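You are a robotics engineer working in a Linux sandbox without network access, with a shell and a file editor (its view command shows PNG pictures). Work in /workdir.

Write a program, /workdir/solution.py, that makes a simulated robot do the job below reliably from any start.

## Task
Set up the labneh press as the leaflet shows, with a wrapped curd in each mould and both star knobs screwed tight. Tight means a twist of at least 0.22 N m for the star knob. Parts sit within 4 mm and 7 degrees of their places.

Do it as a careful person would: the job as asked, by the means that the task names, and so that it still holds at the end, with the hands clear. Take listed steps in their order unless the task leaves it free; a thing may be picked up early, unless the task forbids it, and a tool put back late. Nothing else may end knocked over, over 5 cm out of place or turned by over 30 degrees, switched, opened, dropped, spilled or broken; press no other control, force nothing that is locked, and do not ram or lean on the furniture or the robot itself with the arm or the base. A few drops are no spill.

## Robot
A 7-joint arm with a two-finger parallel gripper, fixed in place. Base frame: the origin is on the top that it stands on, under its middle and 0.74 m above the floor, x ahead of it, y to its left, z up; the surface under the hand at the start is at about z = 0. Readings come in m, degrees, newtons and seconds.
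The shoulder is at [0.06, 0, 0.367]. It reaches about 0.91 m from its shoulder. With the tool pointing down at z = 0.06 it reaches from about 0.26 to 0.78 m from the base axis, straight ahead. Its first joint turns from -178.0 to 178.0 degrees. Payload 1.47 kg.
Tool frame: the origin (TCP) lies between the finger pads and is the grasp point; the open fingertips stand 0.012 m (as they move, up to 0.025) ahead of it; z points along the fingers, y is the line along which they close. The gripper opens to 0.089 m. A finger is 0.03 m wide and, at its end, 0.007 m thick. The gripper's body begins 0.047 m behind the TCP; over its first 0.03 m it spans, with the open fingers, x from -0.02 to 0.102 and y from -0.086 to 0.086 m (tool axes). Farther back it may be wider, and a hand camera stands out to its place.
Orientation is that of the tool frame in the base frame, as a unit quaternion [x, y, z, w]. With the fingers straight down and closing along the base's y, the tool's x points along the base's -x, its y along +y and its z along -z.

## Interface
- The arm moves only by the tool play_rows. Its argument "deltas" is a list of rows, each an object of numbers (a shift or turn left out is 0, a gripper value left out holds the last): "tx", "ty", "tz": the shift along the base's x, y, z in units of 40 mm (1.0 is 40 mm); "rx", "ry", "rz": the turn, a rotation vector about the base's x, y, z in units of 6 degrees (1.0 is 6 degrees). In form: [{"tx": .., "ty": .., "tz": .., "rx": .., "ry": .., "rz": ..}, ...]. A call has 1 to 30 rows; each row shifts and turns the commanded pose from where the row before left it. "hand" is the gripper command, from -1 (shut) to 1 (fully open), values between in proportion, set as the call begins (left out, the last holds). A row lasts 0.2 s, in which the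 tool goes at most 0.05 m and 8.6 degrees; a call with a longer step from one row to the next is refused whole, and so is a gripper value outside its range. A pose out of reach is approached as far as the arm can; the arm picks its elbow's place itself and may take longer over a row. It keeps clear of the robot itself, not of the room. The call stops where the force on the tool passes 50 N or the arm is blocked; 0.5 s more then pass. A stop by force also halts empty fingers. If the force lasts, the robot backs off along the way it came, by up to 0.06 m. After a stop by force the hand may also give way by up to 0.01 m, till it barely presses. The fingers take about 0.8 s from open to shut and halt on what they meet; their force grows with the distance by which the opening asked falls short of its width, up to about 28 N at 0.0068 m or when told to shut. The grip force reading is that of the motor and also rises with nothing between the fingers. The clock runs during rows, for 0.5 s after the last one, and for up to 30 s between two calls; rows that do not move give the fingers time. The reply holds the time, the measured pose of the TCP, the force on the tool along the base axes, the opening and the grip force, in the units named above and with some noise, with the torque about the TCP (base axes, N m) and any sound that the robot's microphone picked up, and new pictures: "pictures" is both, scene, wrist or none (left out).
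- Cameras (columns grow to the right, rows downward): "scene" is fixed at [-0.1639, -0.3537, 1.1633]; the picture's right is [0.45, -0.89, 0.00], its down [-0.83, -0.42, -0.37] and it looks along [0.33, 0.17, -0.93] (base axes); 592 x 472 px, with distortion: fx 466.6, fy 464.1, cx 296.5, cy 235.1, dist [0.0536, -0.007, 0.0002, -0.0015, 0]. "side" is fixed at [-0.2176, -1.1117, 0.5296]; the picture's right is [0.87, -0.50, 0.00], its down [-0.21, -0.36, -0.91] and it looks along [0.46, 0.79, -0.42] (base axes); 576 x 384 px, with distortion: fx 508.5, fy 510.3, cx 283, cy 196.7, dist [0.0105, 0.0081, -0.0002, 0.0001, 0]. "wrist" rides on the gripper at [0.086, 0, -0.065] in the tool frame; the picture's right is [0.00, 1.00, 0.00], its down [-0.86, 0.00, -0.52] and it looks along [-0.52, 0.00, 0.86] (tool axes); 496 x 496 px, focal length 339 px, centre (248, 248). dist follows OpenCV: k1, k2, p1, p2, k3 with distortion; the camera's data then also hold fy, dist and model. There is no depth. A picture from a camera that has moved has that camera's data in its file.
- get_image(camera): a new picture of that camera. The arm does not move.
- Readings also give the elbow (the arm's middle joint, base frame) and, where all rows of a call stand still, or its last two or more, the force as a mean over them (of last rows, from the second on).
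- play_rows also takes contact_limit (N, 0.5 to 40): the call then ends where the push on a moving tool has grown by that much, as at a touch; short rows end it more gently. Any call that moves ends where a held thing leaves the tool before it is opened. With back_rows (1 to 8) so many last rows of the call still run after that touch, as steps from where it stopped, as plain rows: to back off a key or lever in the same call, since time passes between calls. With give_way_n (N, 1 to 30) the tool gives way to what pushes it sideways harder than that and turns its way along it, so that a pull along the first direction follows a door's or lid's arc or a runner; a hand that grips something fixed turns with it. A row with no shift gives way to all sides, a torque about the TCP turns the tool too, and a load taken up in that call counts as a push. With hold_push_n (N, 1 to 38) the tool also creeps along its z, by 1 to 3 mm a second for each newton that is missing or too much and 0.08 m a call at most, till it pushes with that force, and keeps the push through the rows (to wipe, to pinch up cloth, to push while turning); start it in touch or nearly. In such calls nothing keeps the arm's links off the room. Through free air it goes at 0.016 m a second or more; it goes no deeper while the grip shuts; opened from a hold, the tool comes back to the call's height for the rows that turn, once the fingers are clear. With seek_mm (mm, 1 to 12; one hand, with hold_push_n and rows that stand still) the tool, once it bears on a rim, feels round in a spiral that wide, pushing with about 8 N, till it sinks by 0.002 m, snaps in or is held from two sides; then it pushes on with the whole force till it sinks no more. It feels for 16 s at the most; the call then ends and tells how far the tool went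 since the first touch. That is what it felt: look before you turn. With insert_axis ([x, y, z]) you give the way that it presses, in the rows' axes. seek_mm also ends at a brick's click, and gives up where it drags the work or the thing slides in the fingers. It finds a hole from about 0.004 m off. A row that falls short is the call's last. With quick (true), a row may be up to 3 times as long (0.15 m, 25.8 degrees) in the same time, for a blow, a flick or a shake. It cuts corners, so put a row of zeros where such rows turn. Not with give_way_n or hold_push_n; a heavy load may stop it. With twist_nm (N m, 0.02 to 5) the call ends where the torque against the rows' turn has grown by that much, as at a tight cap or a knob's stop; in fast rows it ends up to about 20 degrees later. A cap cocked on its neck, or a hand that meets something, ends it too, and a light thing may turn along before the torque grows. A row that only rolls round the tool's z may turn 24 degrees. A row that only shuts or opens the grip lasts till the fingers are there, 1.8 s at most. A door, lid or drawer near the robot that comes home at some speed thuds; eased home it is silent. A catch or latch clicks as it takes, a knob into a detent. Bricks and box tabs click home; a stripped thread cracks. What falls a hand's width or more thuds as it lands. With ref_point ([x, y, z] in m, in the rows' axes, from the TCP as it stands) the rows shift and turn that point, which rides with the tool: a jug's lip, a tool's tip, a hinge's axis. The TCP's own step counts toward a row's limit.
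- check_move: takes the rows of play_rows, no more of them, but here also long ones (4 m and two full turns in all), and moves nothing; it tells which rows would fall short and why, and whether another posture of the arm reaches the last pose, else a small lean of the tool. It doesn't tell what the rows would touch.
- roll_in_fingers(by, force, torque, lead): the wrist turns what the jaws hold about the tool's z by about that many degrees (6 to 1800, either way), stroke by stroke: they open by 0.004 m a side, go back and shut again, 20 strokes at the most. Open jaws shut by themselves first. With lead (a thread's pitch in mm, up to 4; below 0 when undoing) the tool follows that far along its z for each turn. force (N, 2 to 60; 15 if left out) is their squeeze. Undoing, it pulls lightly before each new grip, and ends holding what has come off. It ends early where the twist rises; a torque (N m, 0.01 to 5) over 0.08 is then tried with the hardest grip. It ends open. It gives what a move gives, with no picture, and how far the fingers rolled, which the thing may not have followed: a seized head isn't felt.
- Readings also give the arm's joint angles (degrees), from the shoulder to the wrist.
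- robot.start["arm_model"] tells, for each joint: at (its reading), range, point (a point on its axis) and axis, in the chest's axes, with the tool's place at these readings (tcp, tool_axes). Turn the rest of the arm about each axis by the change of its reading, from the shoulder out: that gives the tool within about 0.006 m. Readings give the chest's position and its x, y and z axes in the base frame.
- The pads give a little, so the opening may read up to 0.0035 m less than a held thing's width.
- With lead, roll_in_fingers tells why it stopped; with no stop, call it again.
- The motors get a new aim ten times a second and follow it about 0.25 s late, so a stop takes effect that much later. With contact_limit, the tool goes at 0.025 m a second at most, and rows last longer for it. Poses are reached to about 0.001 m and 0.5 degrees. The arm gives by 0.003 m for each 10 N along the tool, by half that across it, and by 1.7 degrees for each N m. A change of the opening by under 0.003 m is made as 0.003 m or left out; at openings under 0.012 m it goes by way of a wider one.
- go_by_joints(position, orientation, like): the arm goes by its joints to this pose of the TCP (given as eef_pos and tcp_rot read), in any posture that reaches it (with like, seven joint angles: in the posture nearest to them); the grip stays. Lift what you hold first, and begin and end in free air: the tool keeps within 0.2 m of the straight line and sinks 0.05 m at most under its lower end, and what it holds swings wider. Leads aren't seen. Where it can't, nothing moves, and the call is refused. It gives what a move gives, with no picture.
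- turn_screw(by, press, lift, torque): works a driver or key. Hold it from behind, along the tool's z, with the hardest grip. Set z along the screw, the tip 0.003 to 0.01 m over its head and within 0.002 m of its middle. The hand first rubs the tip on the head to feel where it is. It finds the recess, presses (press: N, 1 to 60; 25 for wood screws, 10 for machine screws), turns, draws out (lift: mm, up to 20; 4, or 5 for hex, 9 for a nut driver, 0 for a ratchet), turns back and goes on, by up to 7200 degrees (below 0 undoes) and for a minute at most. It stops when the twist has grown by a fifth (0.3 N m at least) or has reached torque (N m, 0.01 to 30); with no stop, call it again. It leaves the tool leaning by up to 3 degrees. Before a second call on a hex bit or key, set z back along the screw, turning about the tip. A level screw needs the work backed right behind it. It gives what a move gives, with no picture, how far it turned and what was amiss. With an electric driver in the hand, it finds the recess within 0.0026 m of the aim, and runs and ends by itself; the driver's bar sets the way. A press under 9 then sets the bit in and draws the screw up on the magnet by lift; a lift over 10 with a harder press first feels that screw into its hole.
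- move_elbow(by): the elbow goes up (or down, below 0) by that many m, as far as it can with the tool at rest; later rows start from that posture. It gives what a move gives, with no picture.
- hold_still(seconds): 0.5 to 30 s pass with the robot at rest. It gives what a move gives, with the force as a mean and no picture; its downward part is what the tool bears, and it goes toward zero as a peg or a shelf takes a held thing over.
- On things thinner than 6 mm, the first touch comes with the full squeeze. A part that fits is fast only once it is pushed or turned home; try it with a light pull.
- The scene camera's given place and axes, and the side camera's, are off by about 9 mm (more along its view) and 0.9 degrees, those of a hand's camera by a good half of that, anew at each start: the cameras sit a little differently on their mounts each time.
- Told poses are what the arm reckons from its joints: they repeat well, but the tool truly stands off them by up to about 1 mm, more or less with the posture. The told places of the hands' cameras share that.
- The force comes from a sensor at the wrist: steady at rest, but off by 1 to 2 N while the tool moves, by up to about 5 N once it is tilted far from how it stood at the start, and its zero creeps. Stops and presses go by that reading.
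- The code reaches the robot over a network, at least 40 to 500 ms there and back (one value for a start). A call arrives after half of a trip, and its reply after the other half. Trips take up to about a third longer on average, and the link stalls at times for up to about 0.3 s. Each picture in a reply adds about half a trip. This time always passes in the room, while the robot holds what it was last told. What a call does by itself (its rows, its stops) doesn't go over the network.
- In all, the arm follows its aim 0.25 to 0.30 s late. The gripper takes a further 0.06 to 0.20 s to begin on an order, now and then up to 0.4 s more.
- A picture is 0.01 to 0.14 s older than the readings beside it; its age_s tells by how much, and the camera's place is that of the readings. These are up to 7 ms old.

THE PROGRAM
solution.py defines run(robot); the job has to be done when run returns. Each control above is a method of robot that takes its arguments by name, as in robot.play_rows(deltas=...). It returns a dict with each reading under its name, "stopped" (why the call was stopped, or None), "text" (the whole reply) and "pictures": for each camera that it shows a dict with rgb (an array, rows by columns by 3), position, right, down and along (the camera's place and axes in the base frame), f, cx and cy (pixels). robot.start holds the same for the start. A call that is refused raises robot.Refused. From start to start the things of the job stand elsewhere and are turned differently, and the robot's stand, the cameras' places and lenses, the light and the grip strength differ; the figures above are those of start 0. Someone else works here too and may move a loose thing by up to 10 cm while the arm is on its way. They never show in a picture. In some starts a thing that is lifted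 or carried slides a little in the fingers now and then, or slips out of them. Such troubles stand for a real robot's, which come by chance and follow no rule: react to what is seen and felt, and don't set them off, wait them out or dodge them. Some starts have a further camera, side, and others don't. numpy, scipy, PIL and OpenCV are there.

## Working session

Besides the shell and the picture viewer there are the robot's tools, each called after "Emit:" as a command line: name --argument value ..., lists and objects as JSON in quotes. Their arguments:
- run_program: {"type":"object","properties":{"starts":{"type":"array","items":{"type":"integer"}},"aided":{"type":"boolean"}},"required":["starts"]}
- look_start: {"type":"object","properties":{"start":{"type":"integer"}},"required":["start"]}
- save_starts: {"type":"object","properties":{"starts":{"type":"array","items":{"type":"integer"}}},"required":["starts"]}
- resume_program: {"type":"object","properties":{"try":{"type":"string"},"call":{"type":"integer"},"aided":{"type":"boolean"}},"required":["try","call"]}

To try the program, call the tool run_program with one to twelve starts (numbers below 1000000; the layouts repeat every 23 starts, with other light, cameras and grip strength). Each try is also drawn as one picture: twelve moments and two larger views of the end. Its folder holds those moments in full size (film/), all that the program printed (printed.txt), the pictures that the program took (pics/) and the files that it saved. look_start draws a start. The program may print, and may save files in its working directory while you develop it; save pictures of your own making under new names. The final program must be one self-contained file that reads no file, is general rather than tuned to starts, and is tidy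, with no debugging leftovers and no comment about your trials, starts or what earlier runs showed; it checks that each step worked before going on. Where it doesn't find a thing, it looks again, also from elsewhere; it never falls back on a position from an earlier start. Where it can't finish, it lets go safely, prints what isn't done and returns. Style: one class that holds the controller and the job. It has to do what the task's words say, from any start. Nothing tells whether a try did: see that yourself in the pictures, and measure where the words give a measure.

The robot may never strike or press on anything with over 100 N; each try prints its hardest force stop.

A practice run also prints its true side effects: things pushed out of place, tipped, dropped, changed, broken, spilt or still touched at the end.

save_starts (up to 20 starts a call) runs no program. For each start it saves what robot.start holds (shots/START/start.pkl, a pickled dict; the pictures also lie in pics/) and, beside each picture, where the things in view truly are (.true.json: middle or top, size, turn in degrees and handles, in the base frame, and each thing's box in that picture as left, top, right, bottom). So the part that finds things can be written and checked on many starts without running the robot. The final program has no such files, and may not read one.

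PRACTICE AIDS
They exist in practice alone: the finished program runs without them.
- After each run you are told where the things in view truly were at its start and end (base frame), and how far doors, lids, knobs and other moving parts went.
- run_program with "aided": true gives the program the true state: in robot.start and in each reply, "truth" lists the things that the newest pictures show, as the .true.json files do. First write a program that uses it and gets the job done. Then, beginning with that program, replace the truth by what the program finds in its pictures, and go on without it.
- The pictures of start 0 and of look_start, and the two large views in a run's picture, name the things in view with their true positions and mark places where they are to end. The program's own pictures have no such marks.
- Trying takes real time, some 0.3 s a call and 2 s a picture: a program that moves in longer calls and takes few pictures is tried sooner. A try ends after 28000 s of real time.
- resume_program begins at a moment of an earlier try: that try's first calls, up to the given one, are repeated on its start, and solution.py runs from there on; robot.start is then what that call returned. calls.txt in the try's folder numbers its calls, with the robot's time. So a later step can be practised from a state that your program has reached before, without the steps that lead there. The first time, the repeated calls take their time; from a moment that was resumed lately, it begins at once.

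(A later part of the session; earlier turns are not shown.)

View /tmp/a.png

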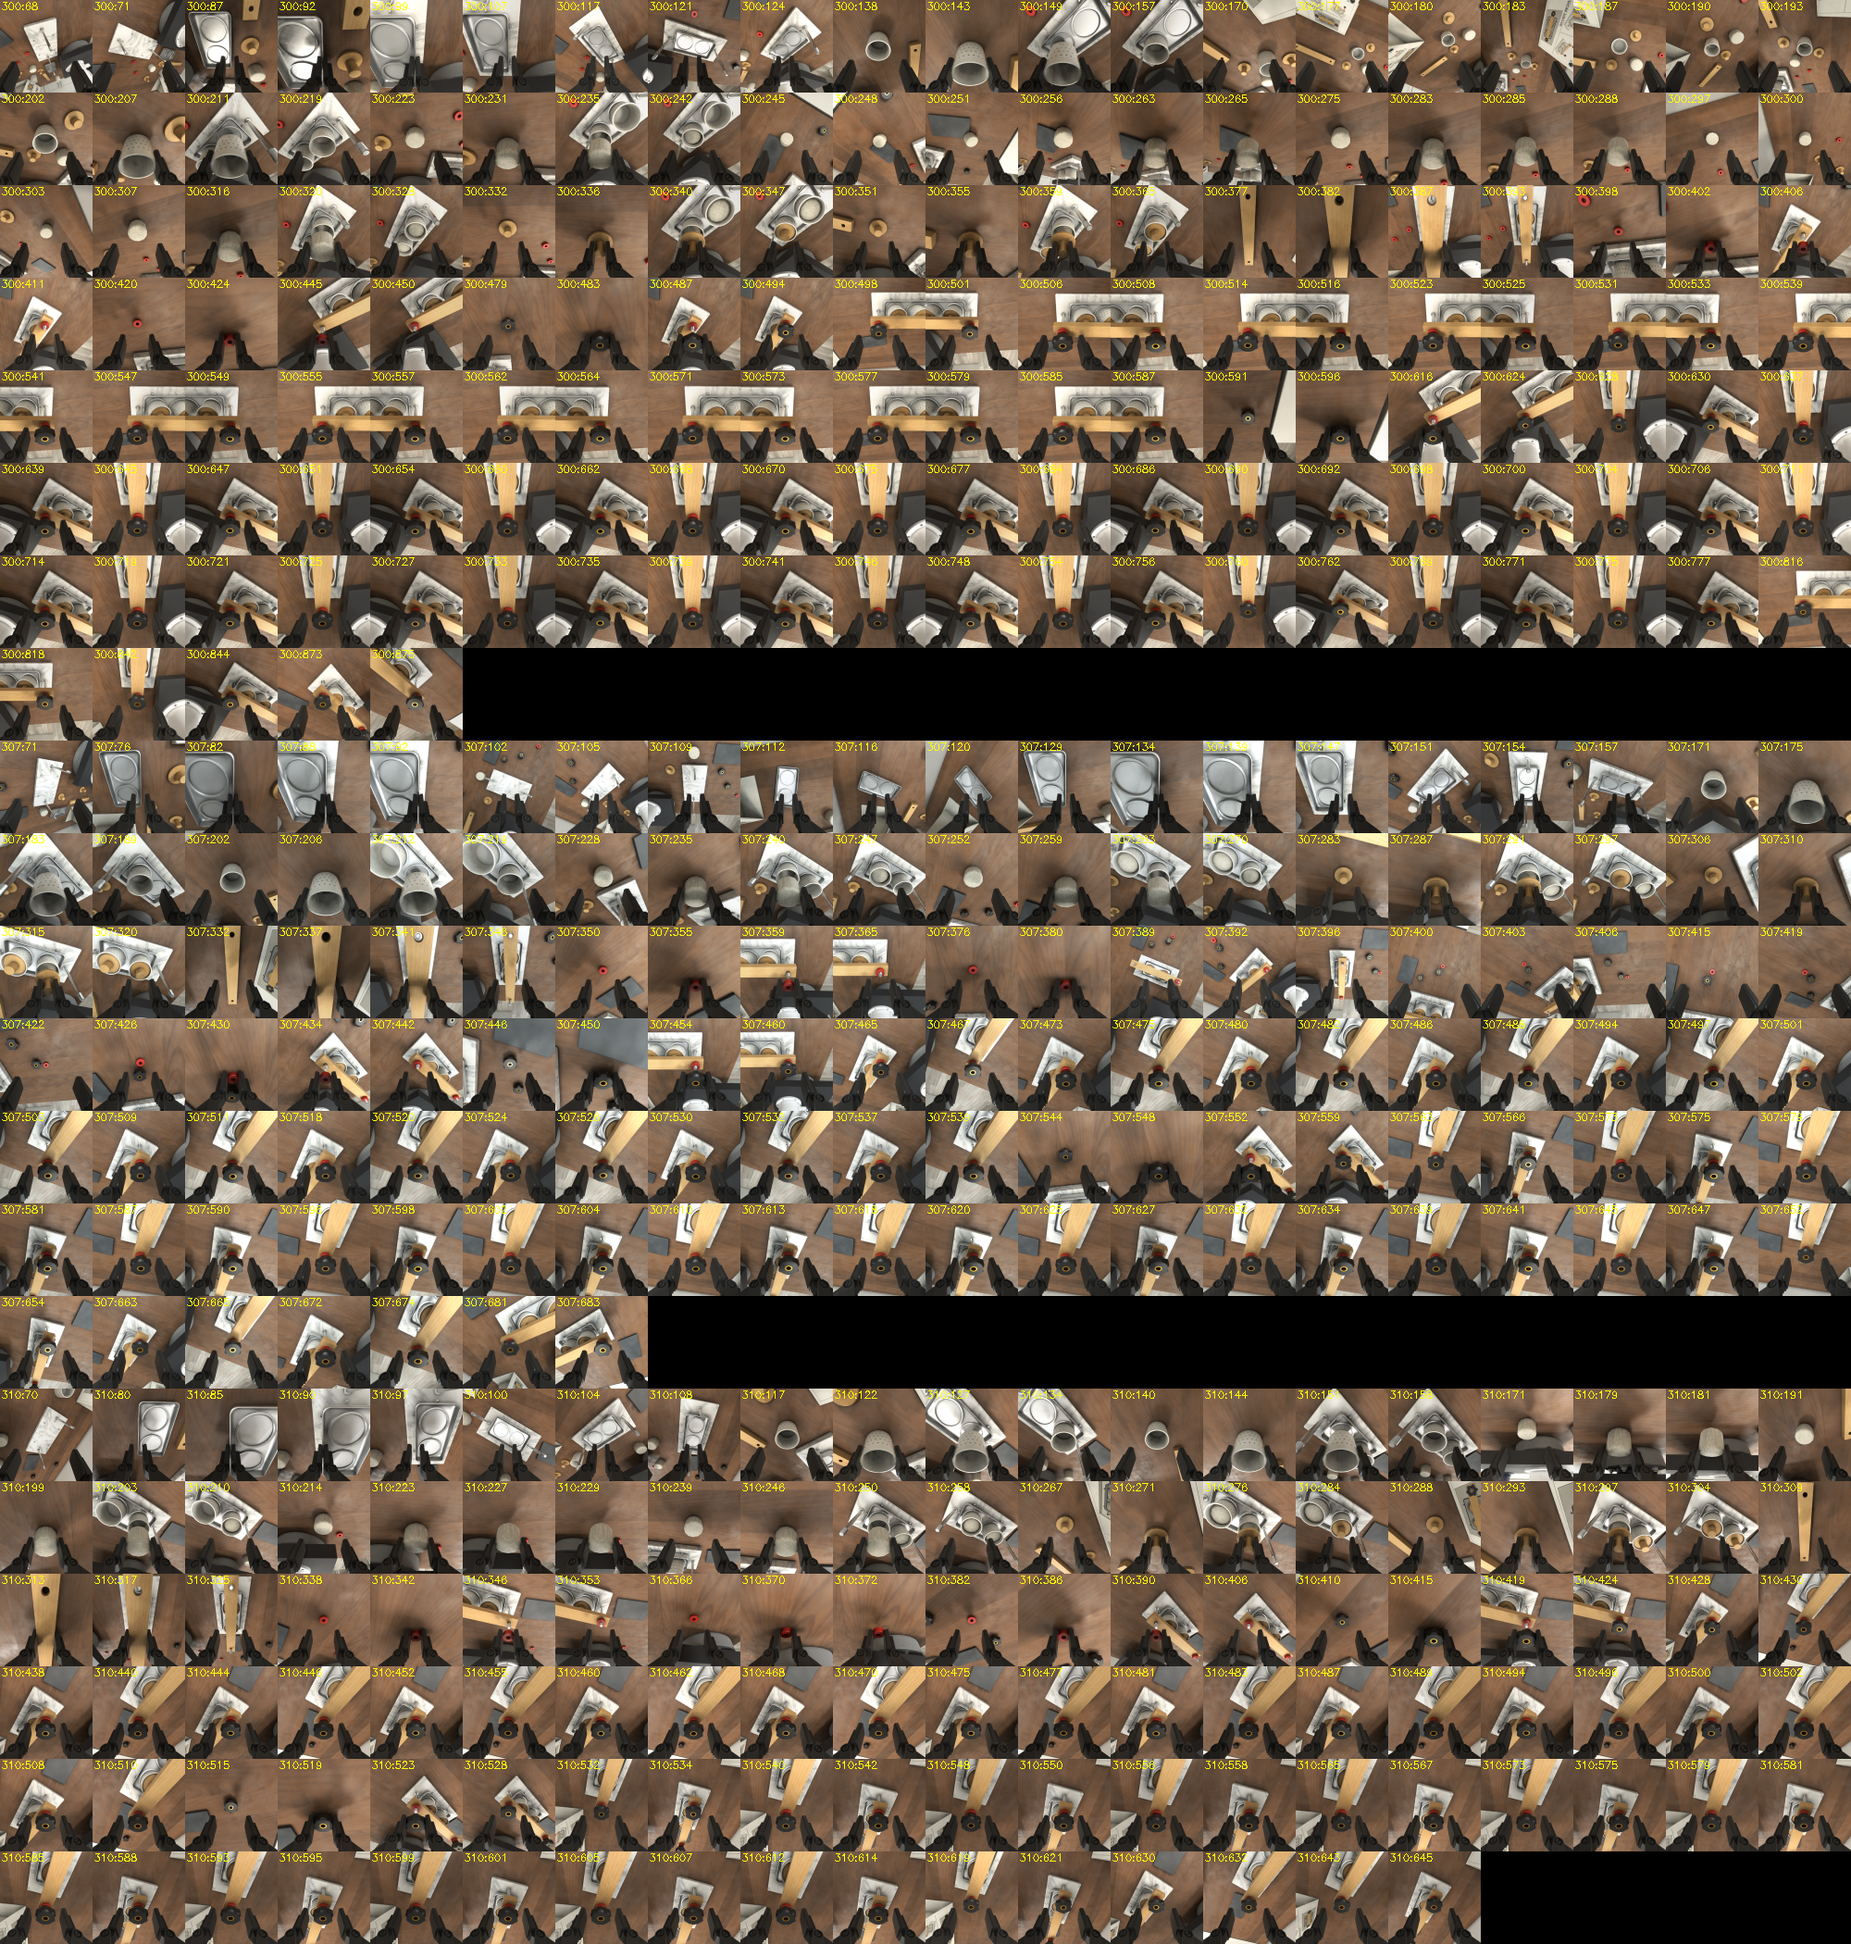

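View /tmp/b.png

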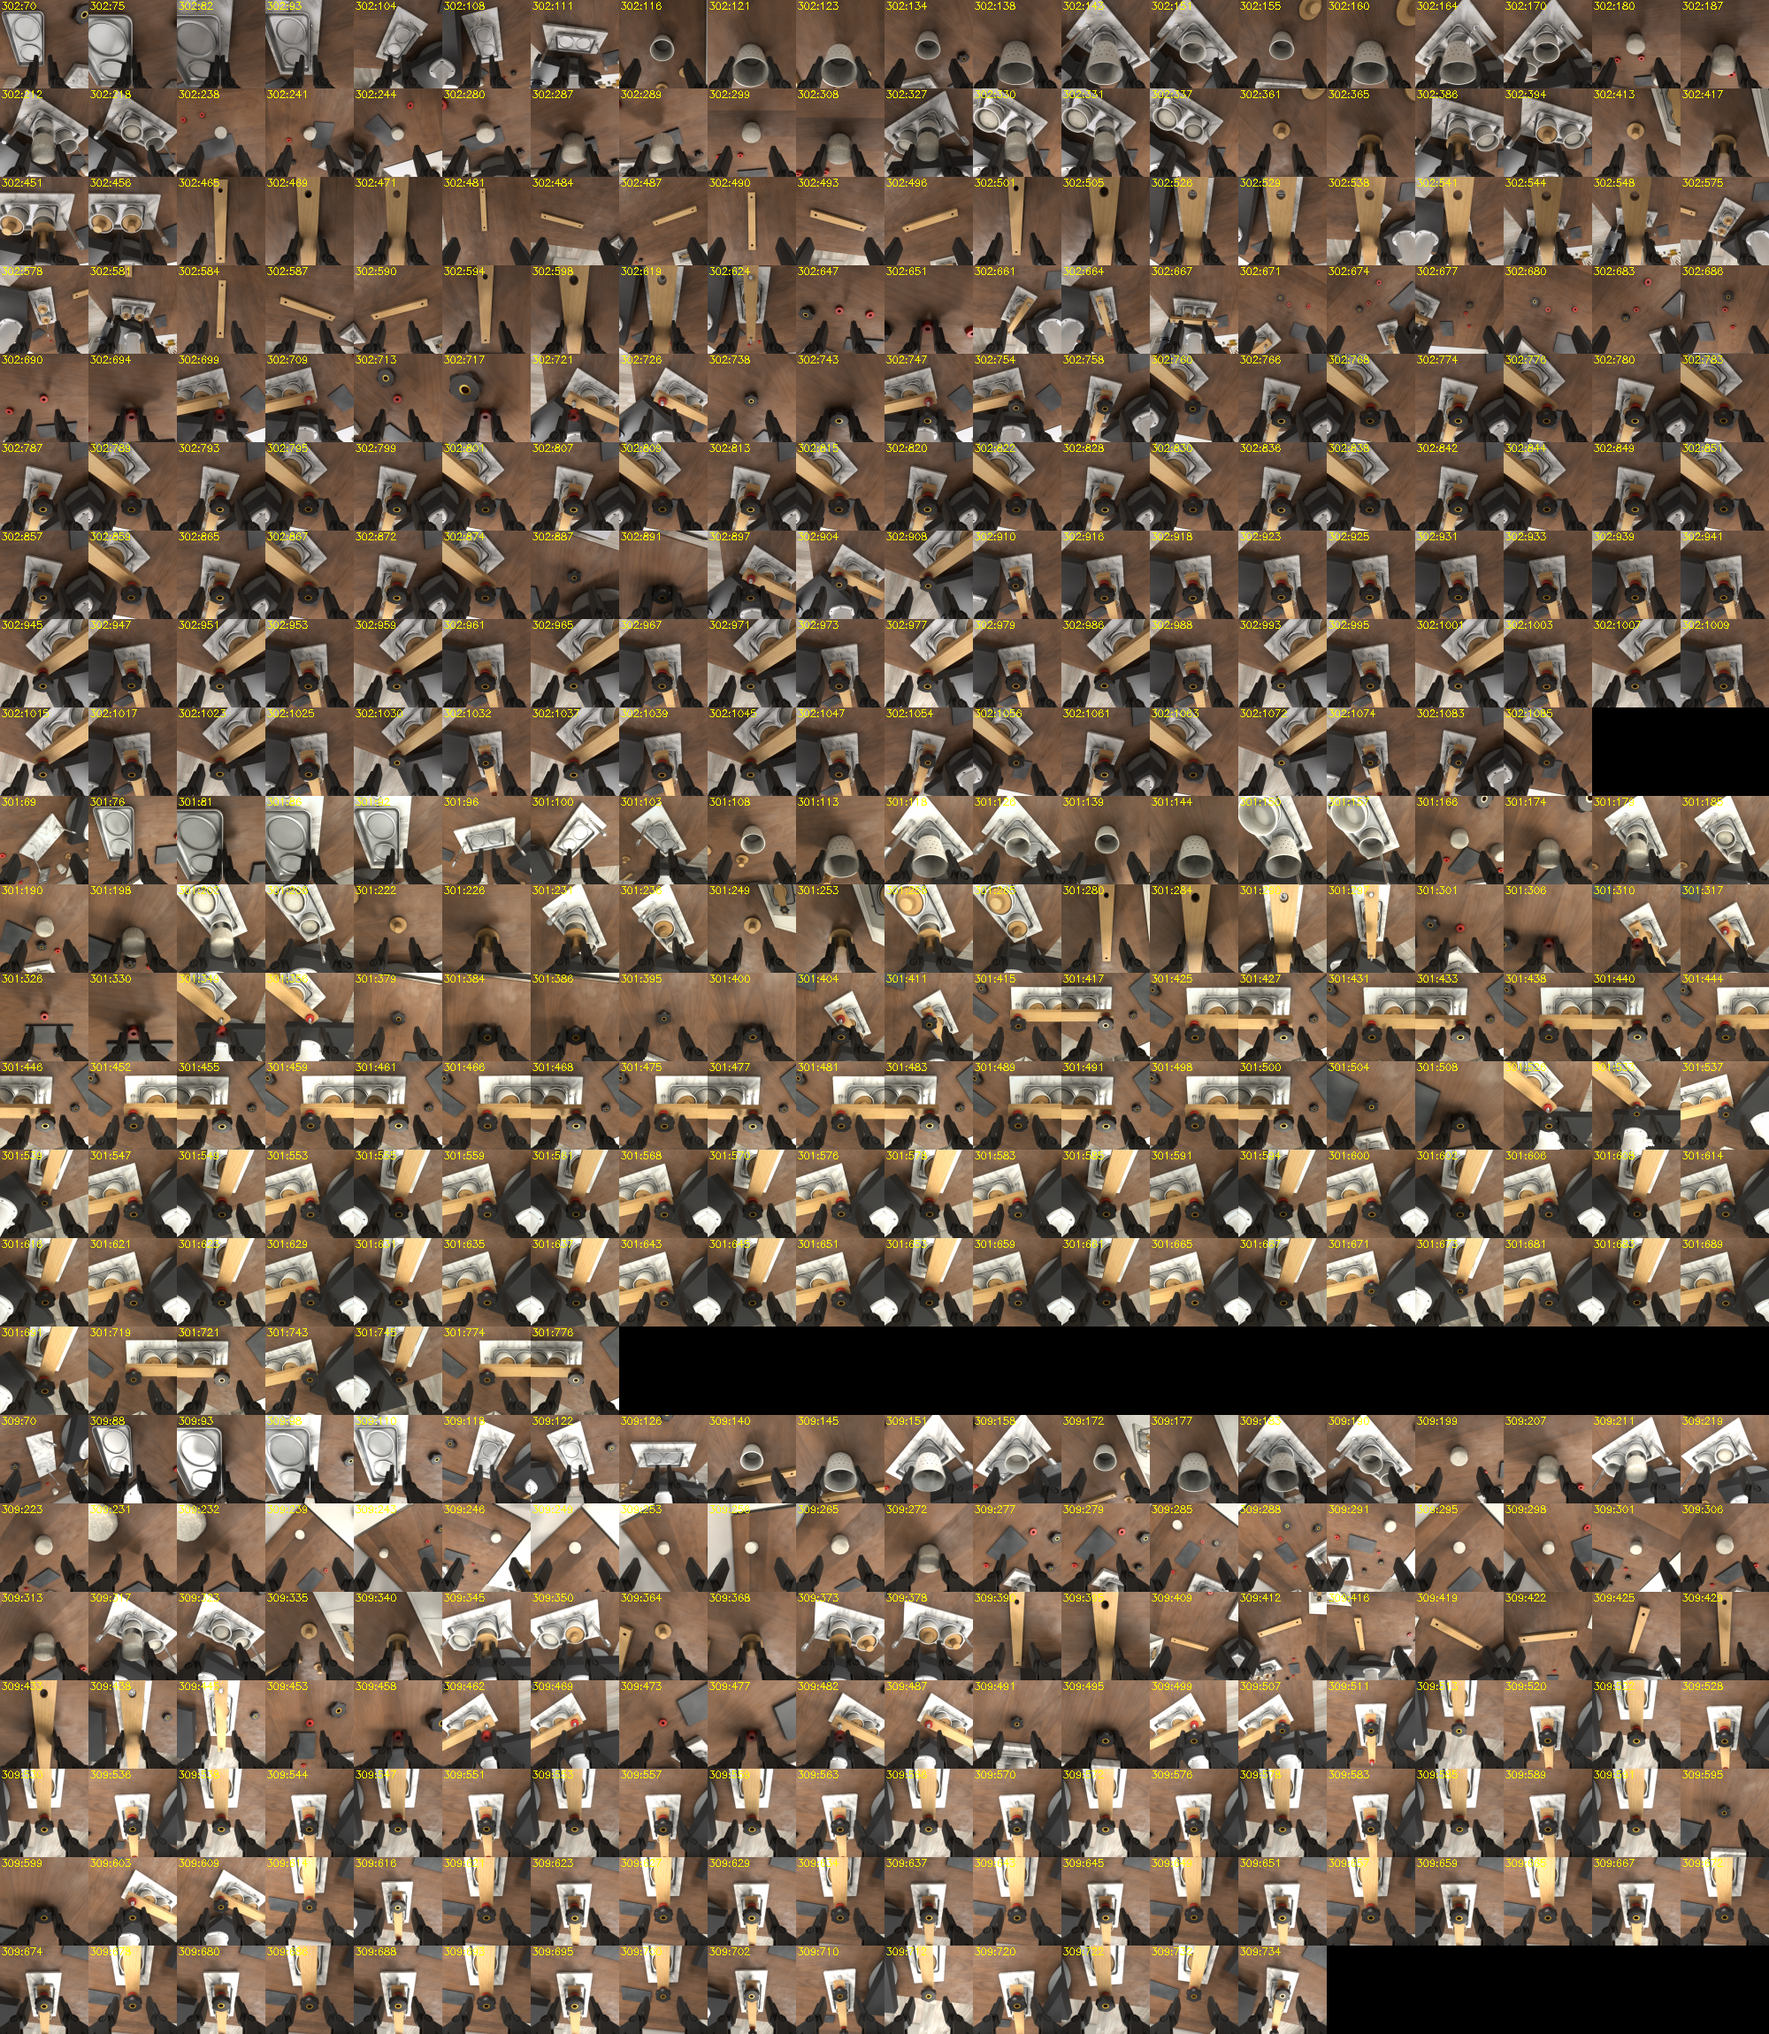

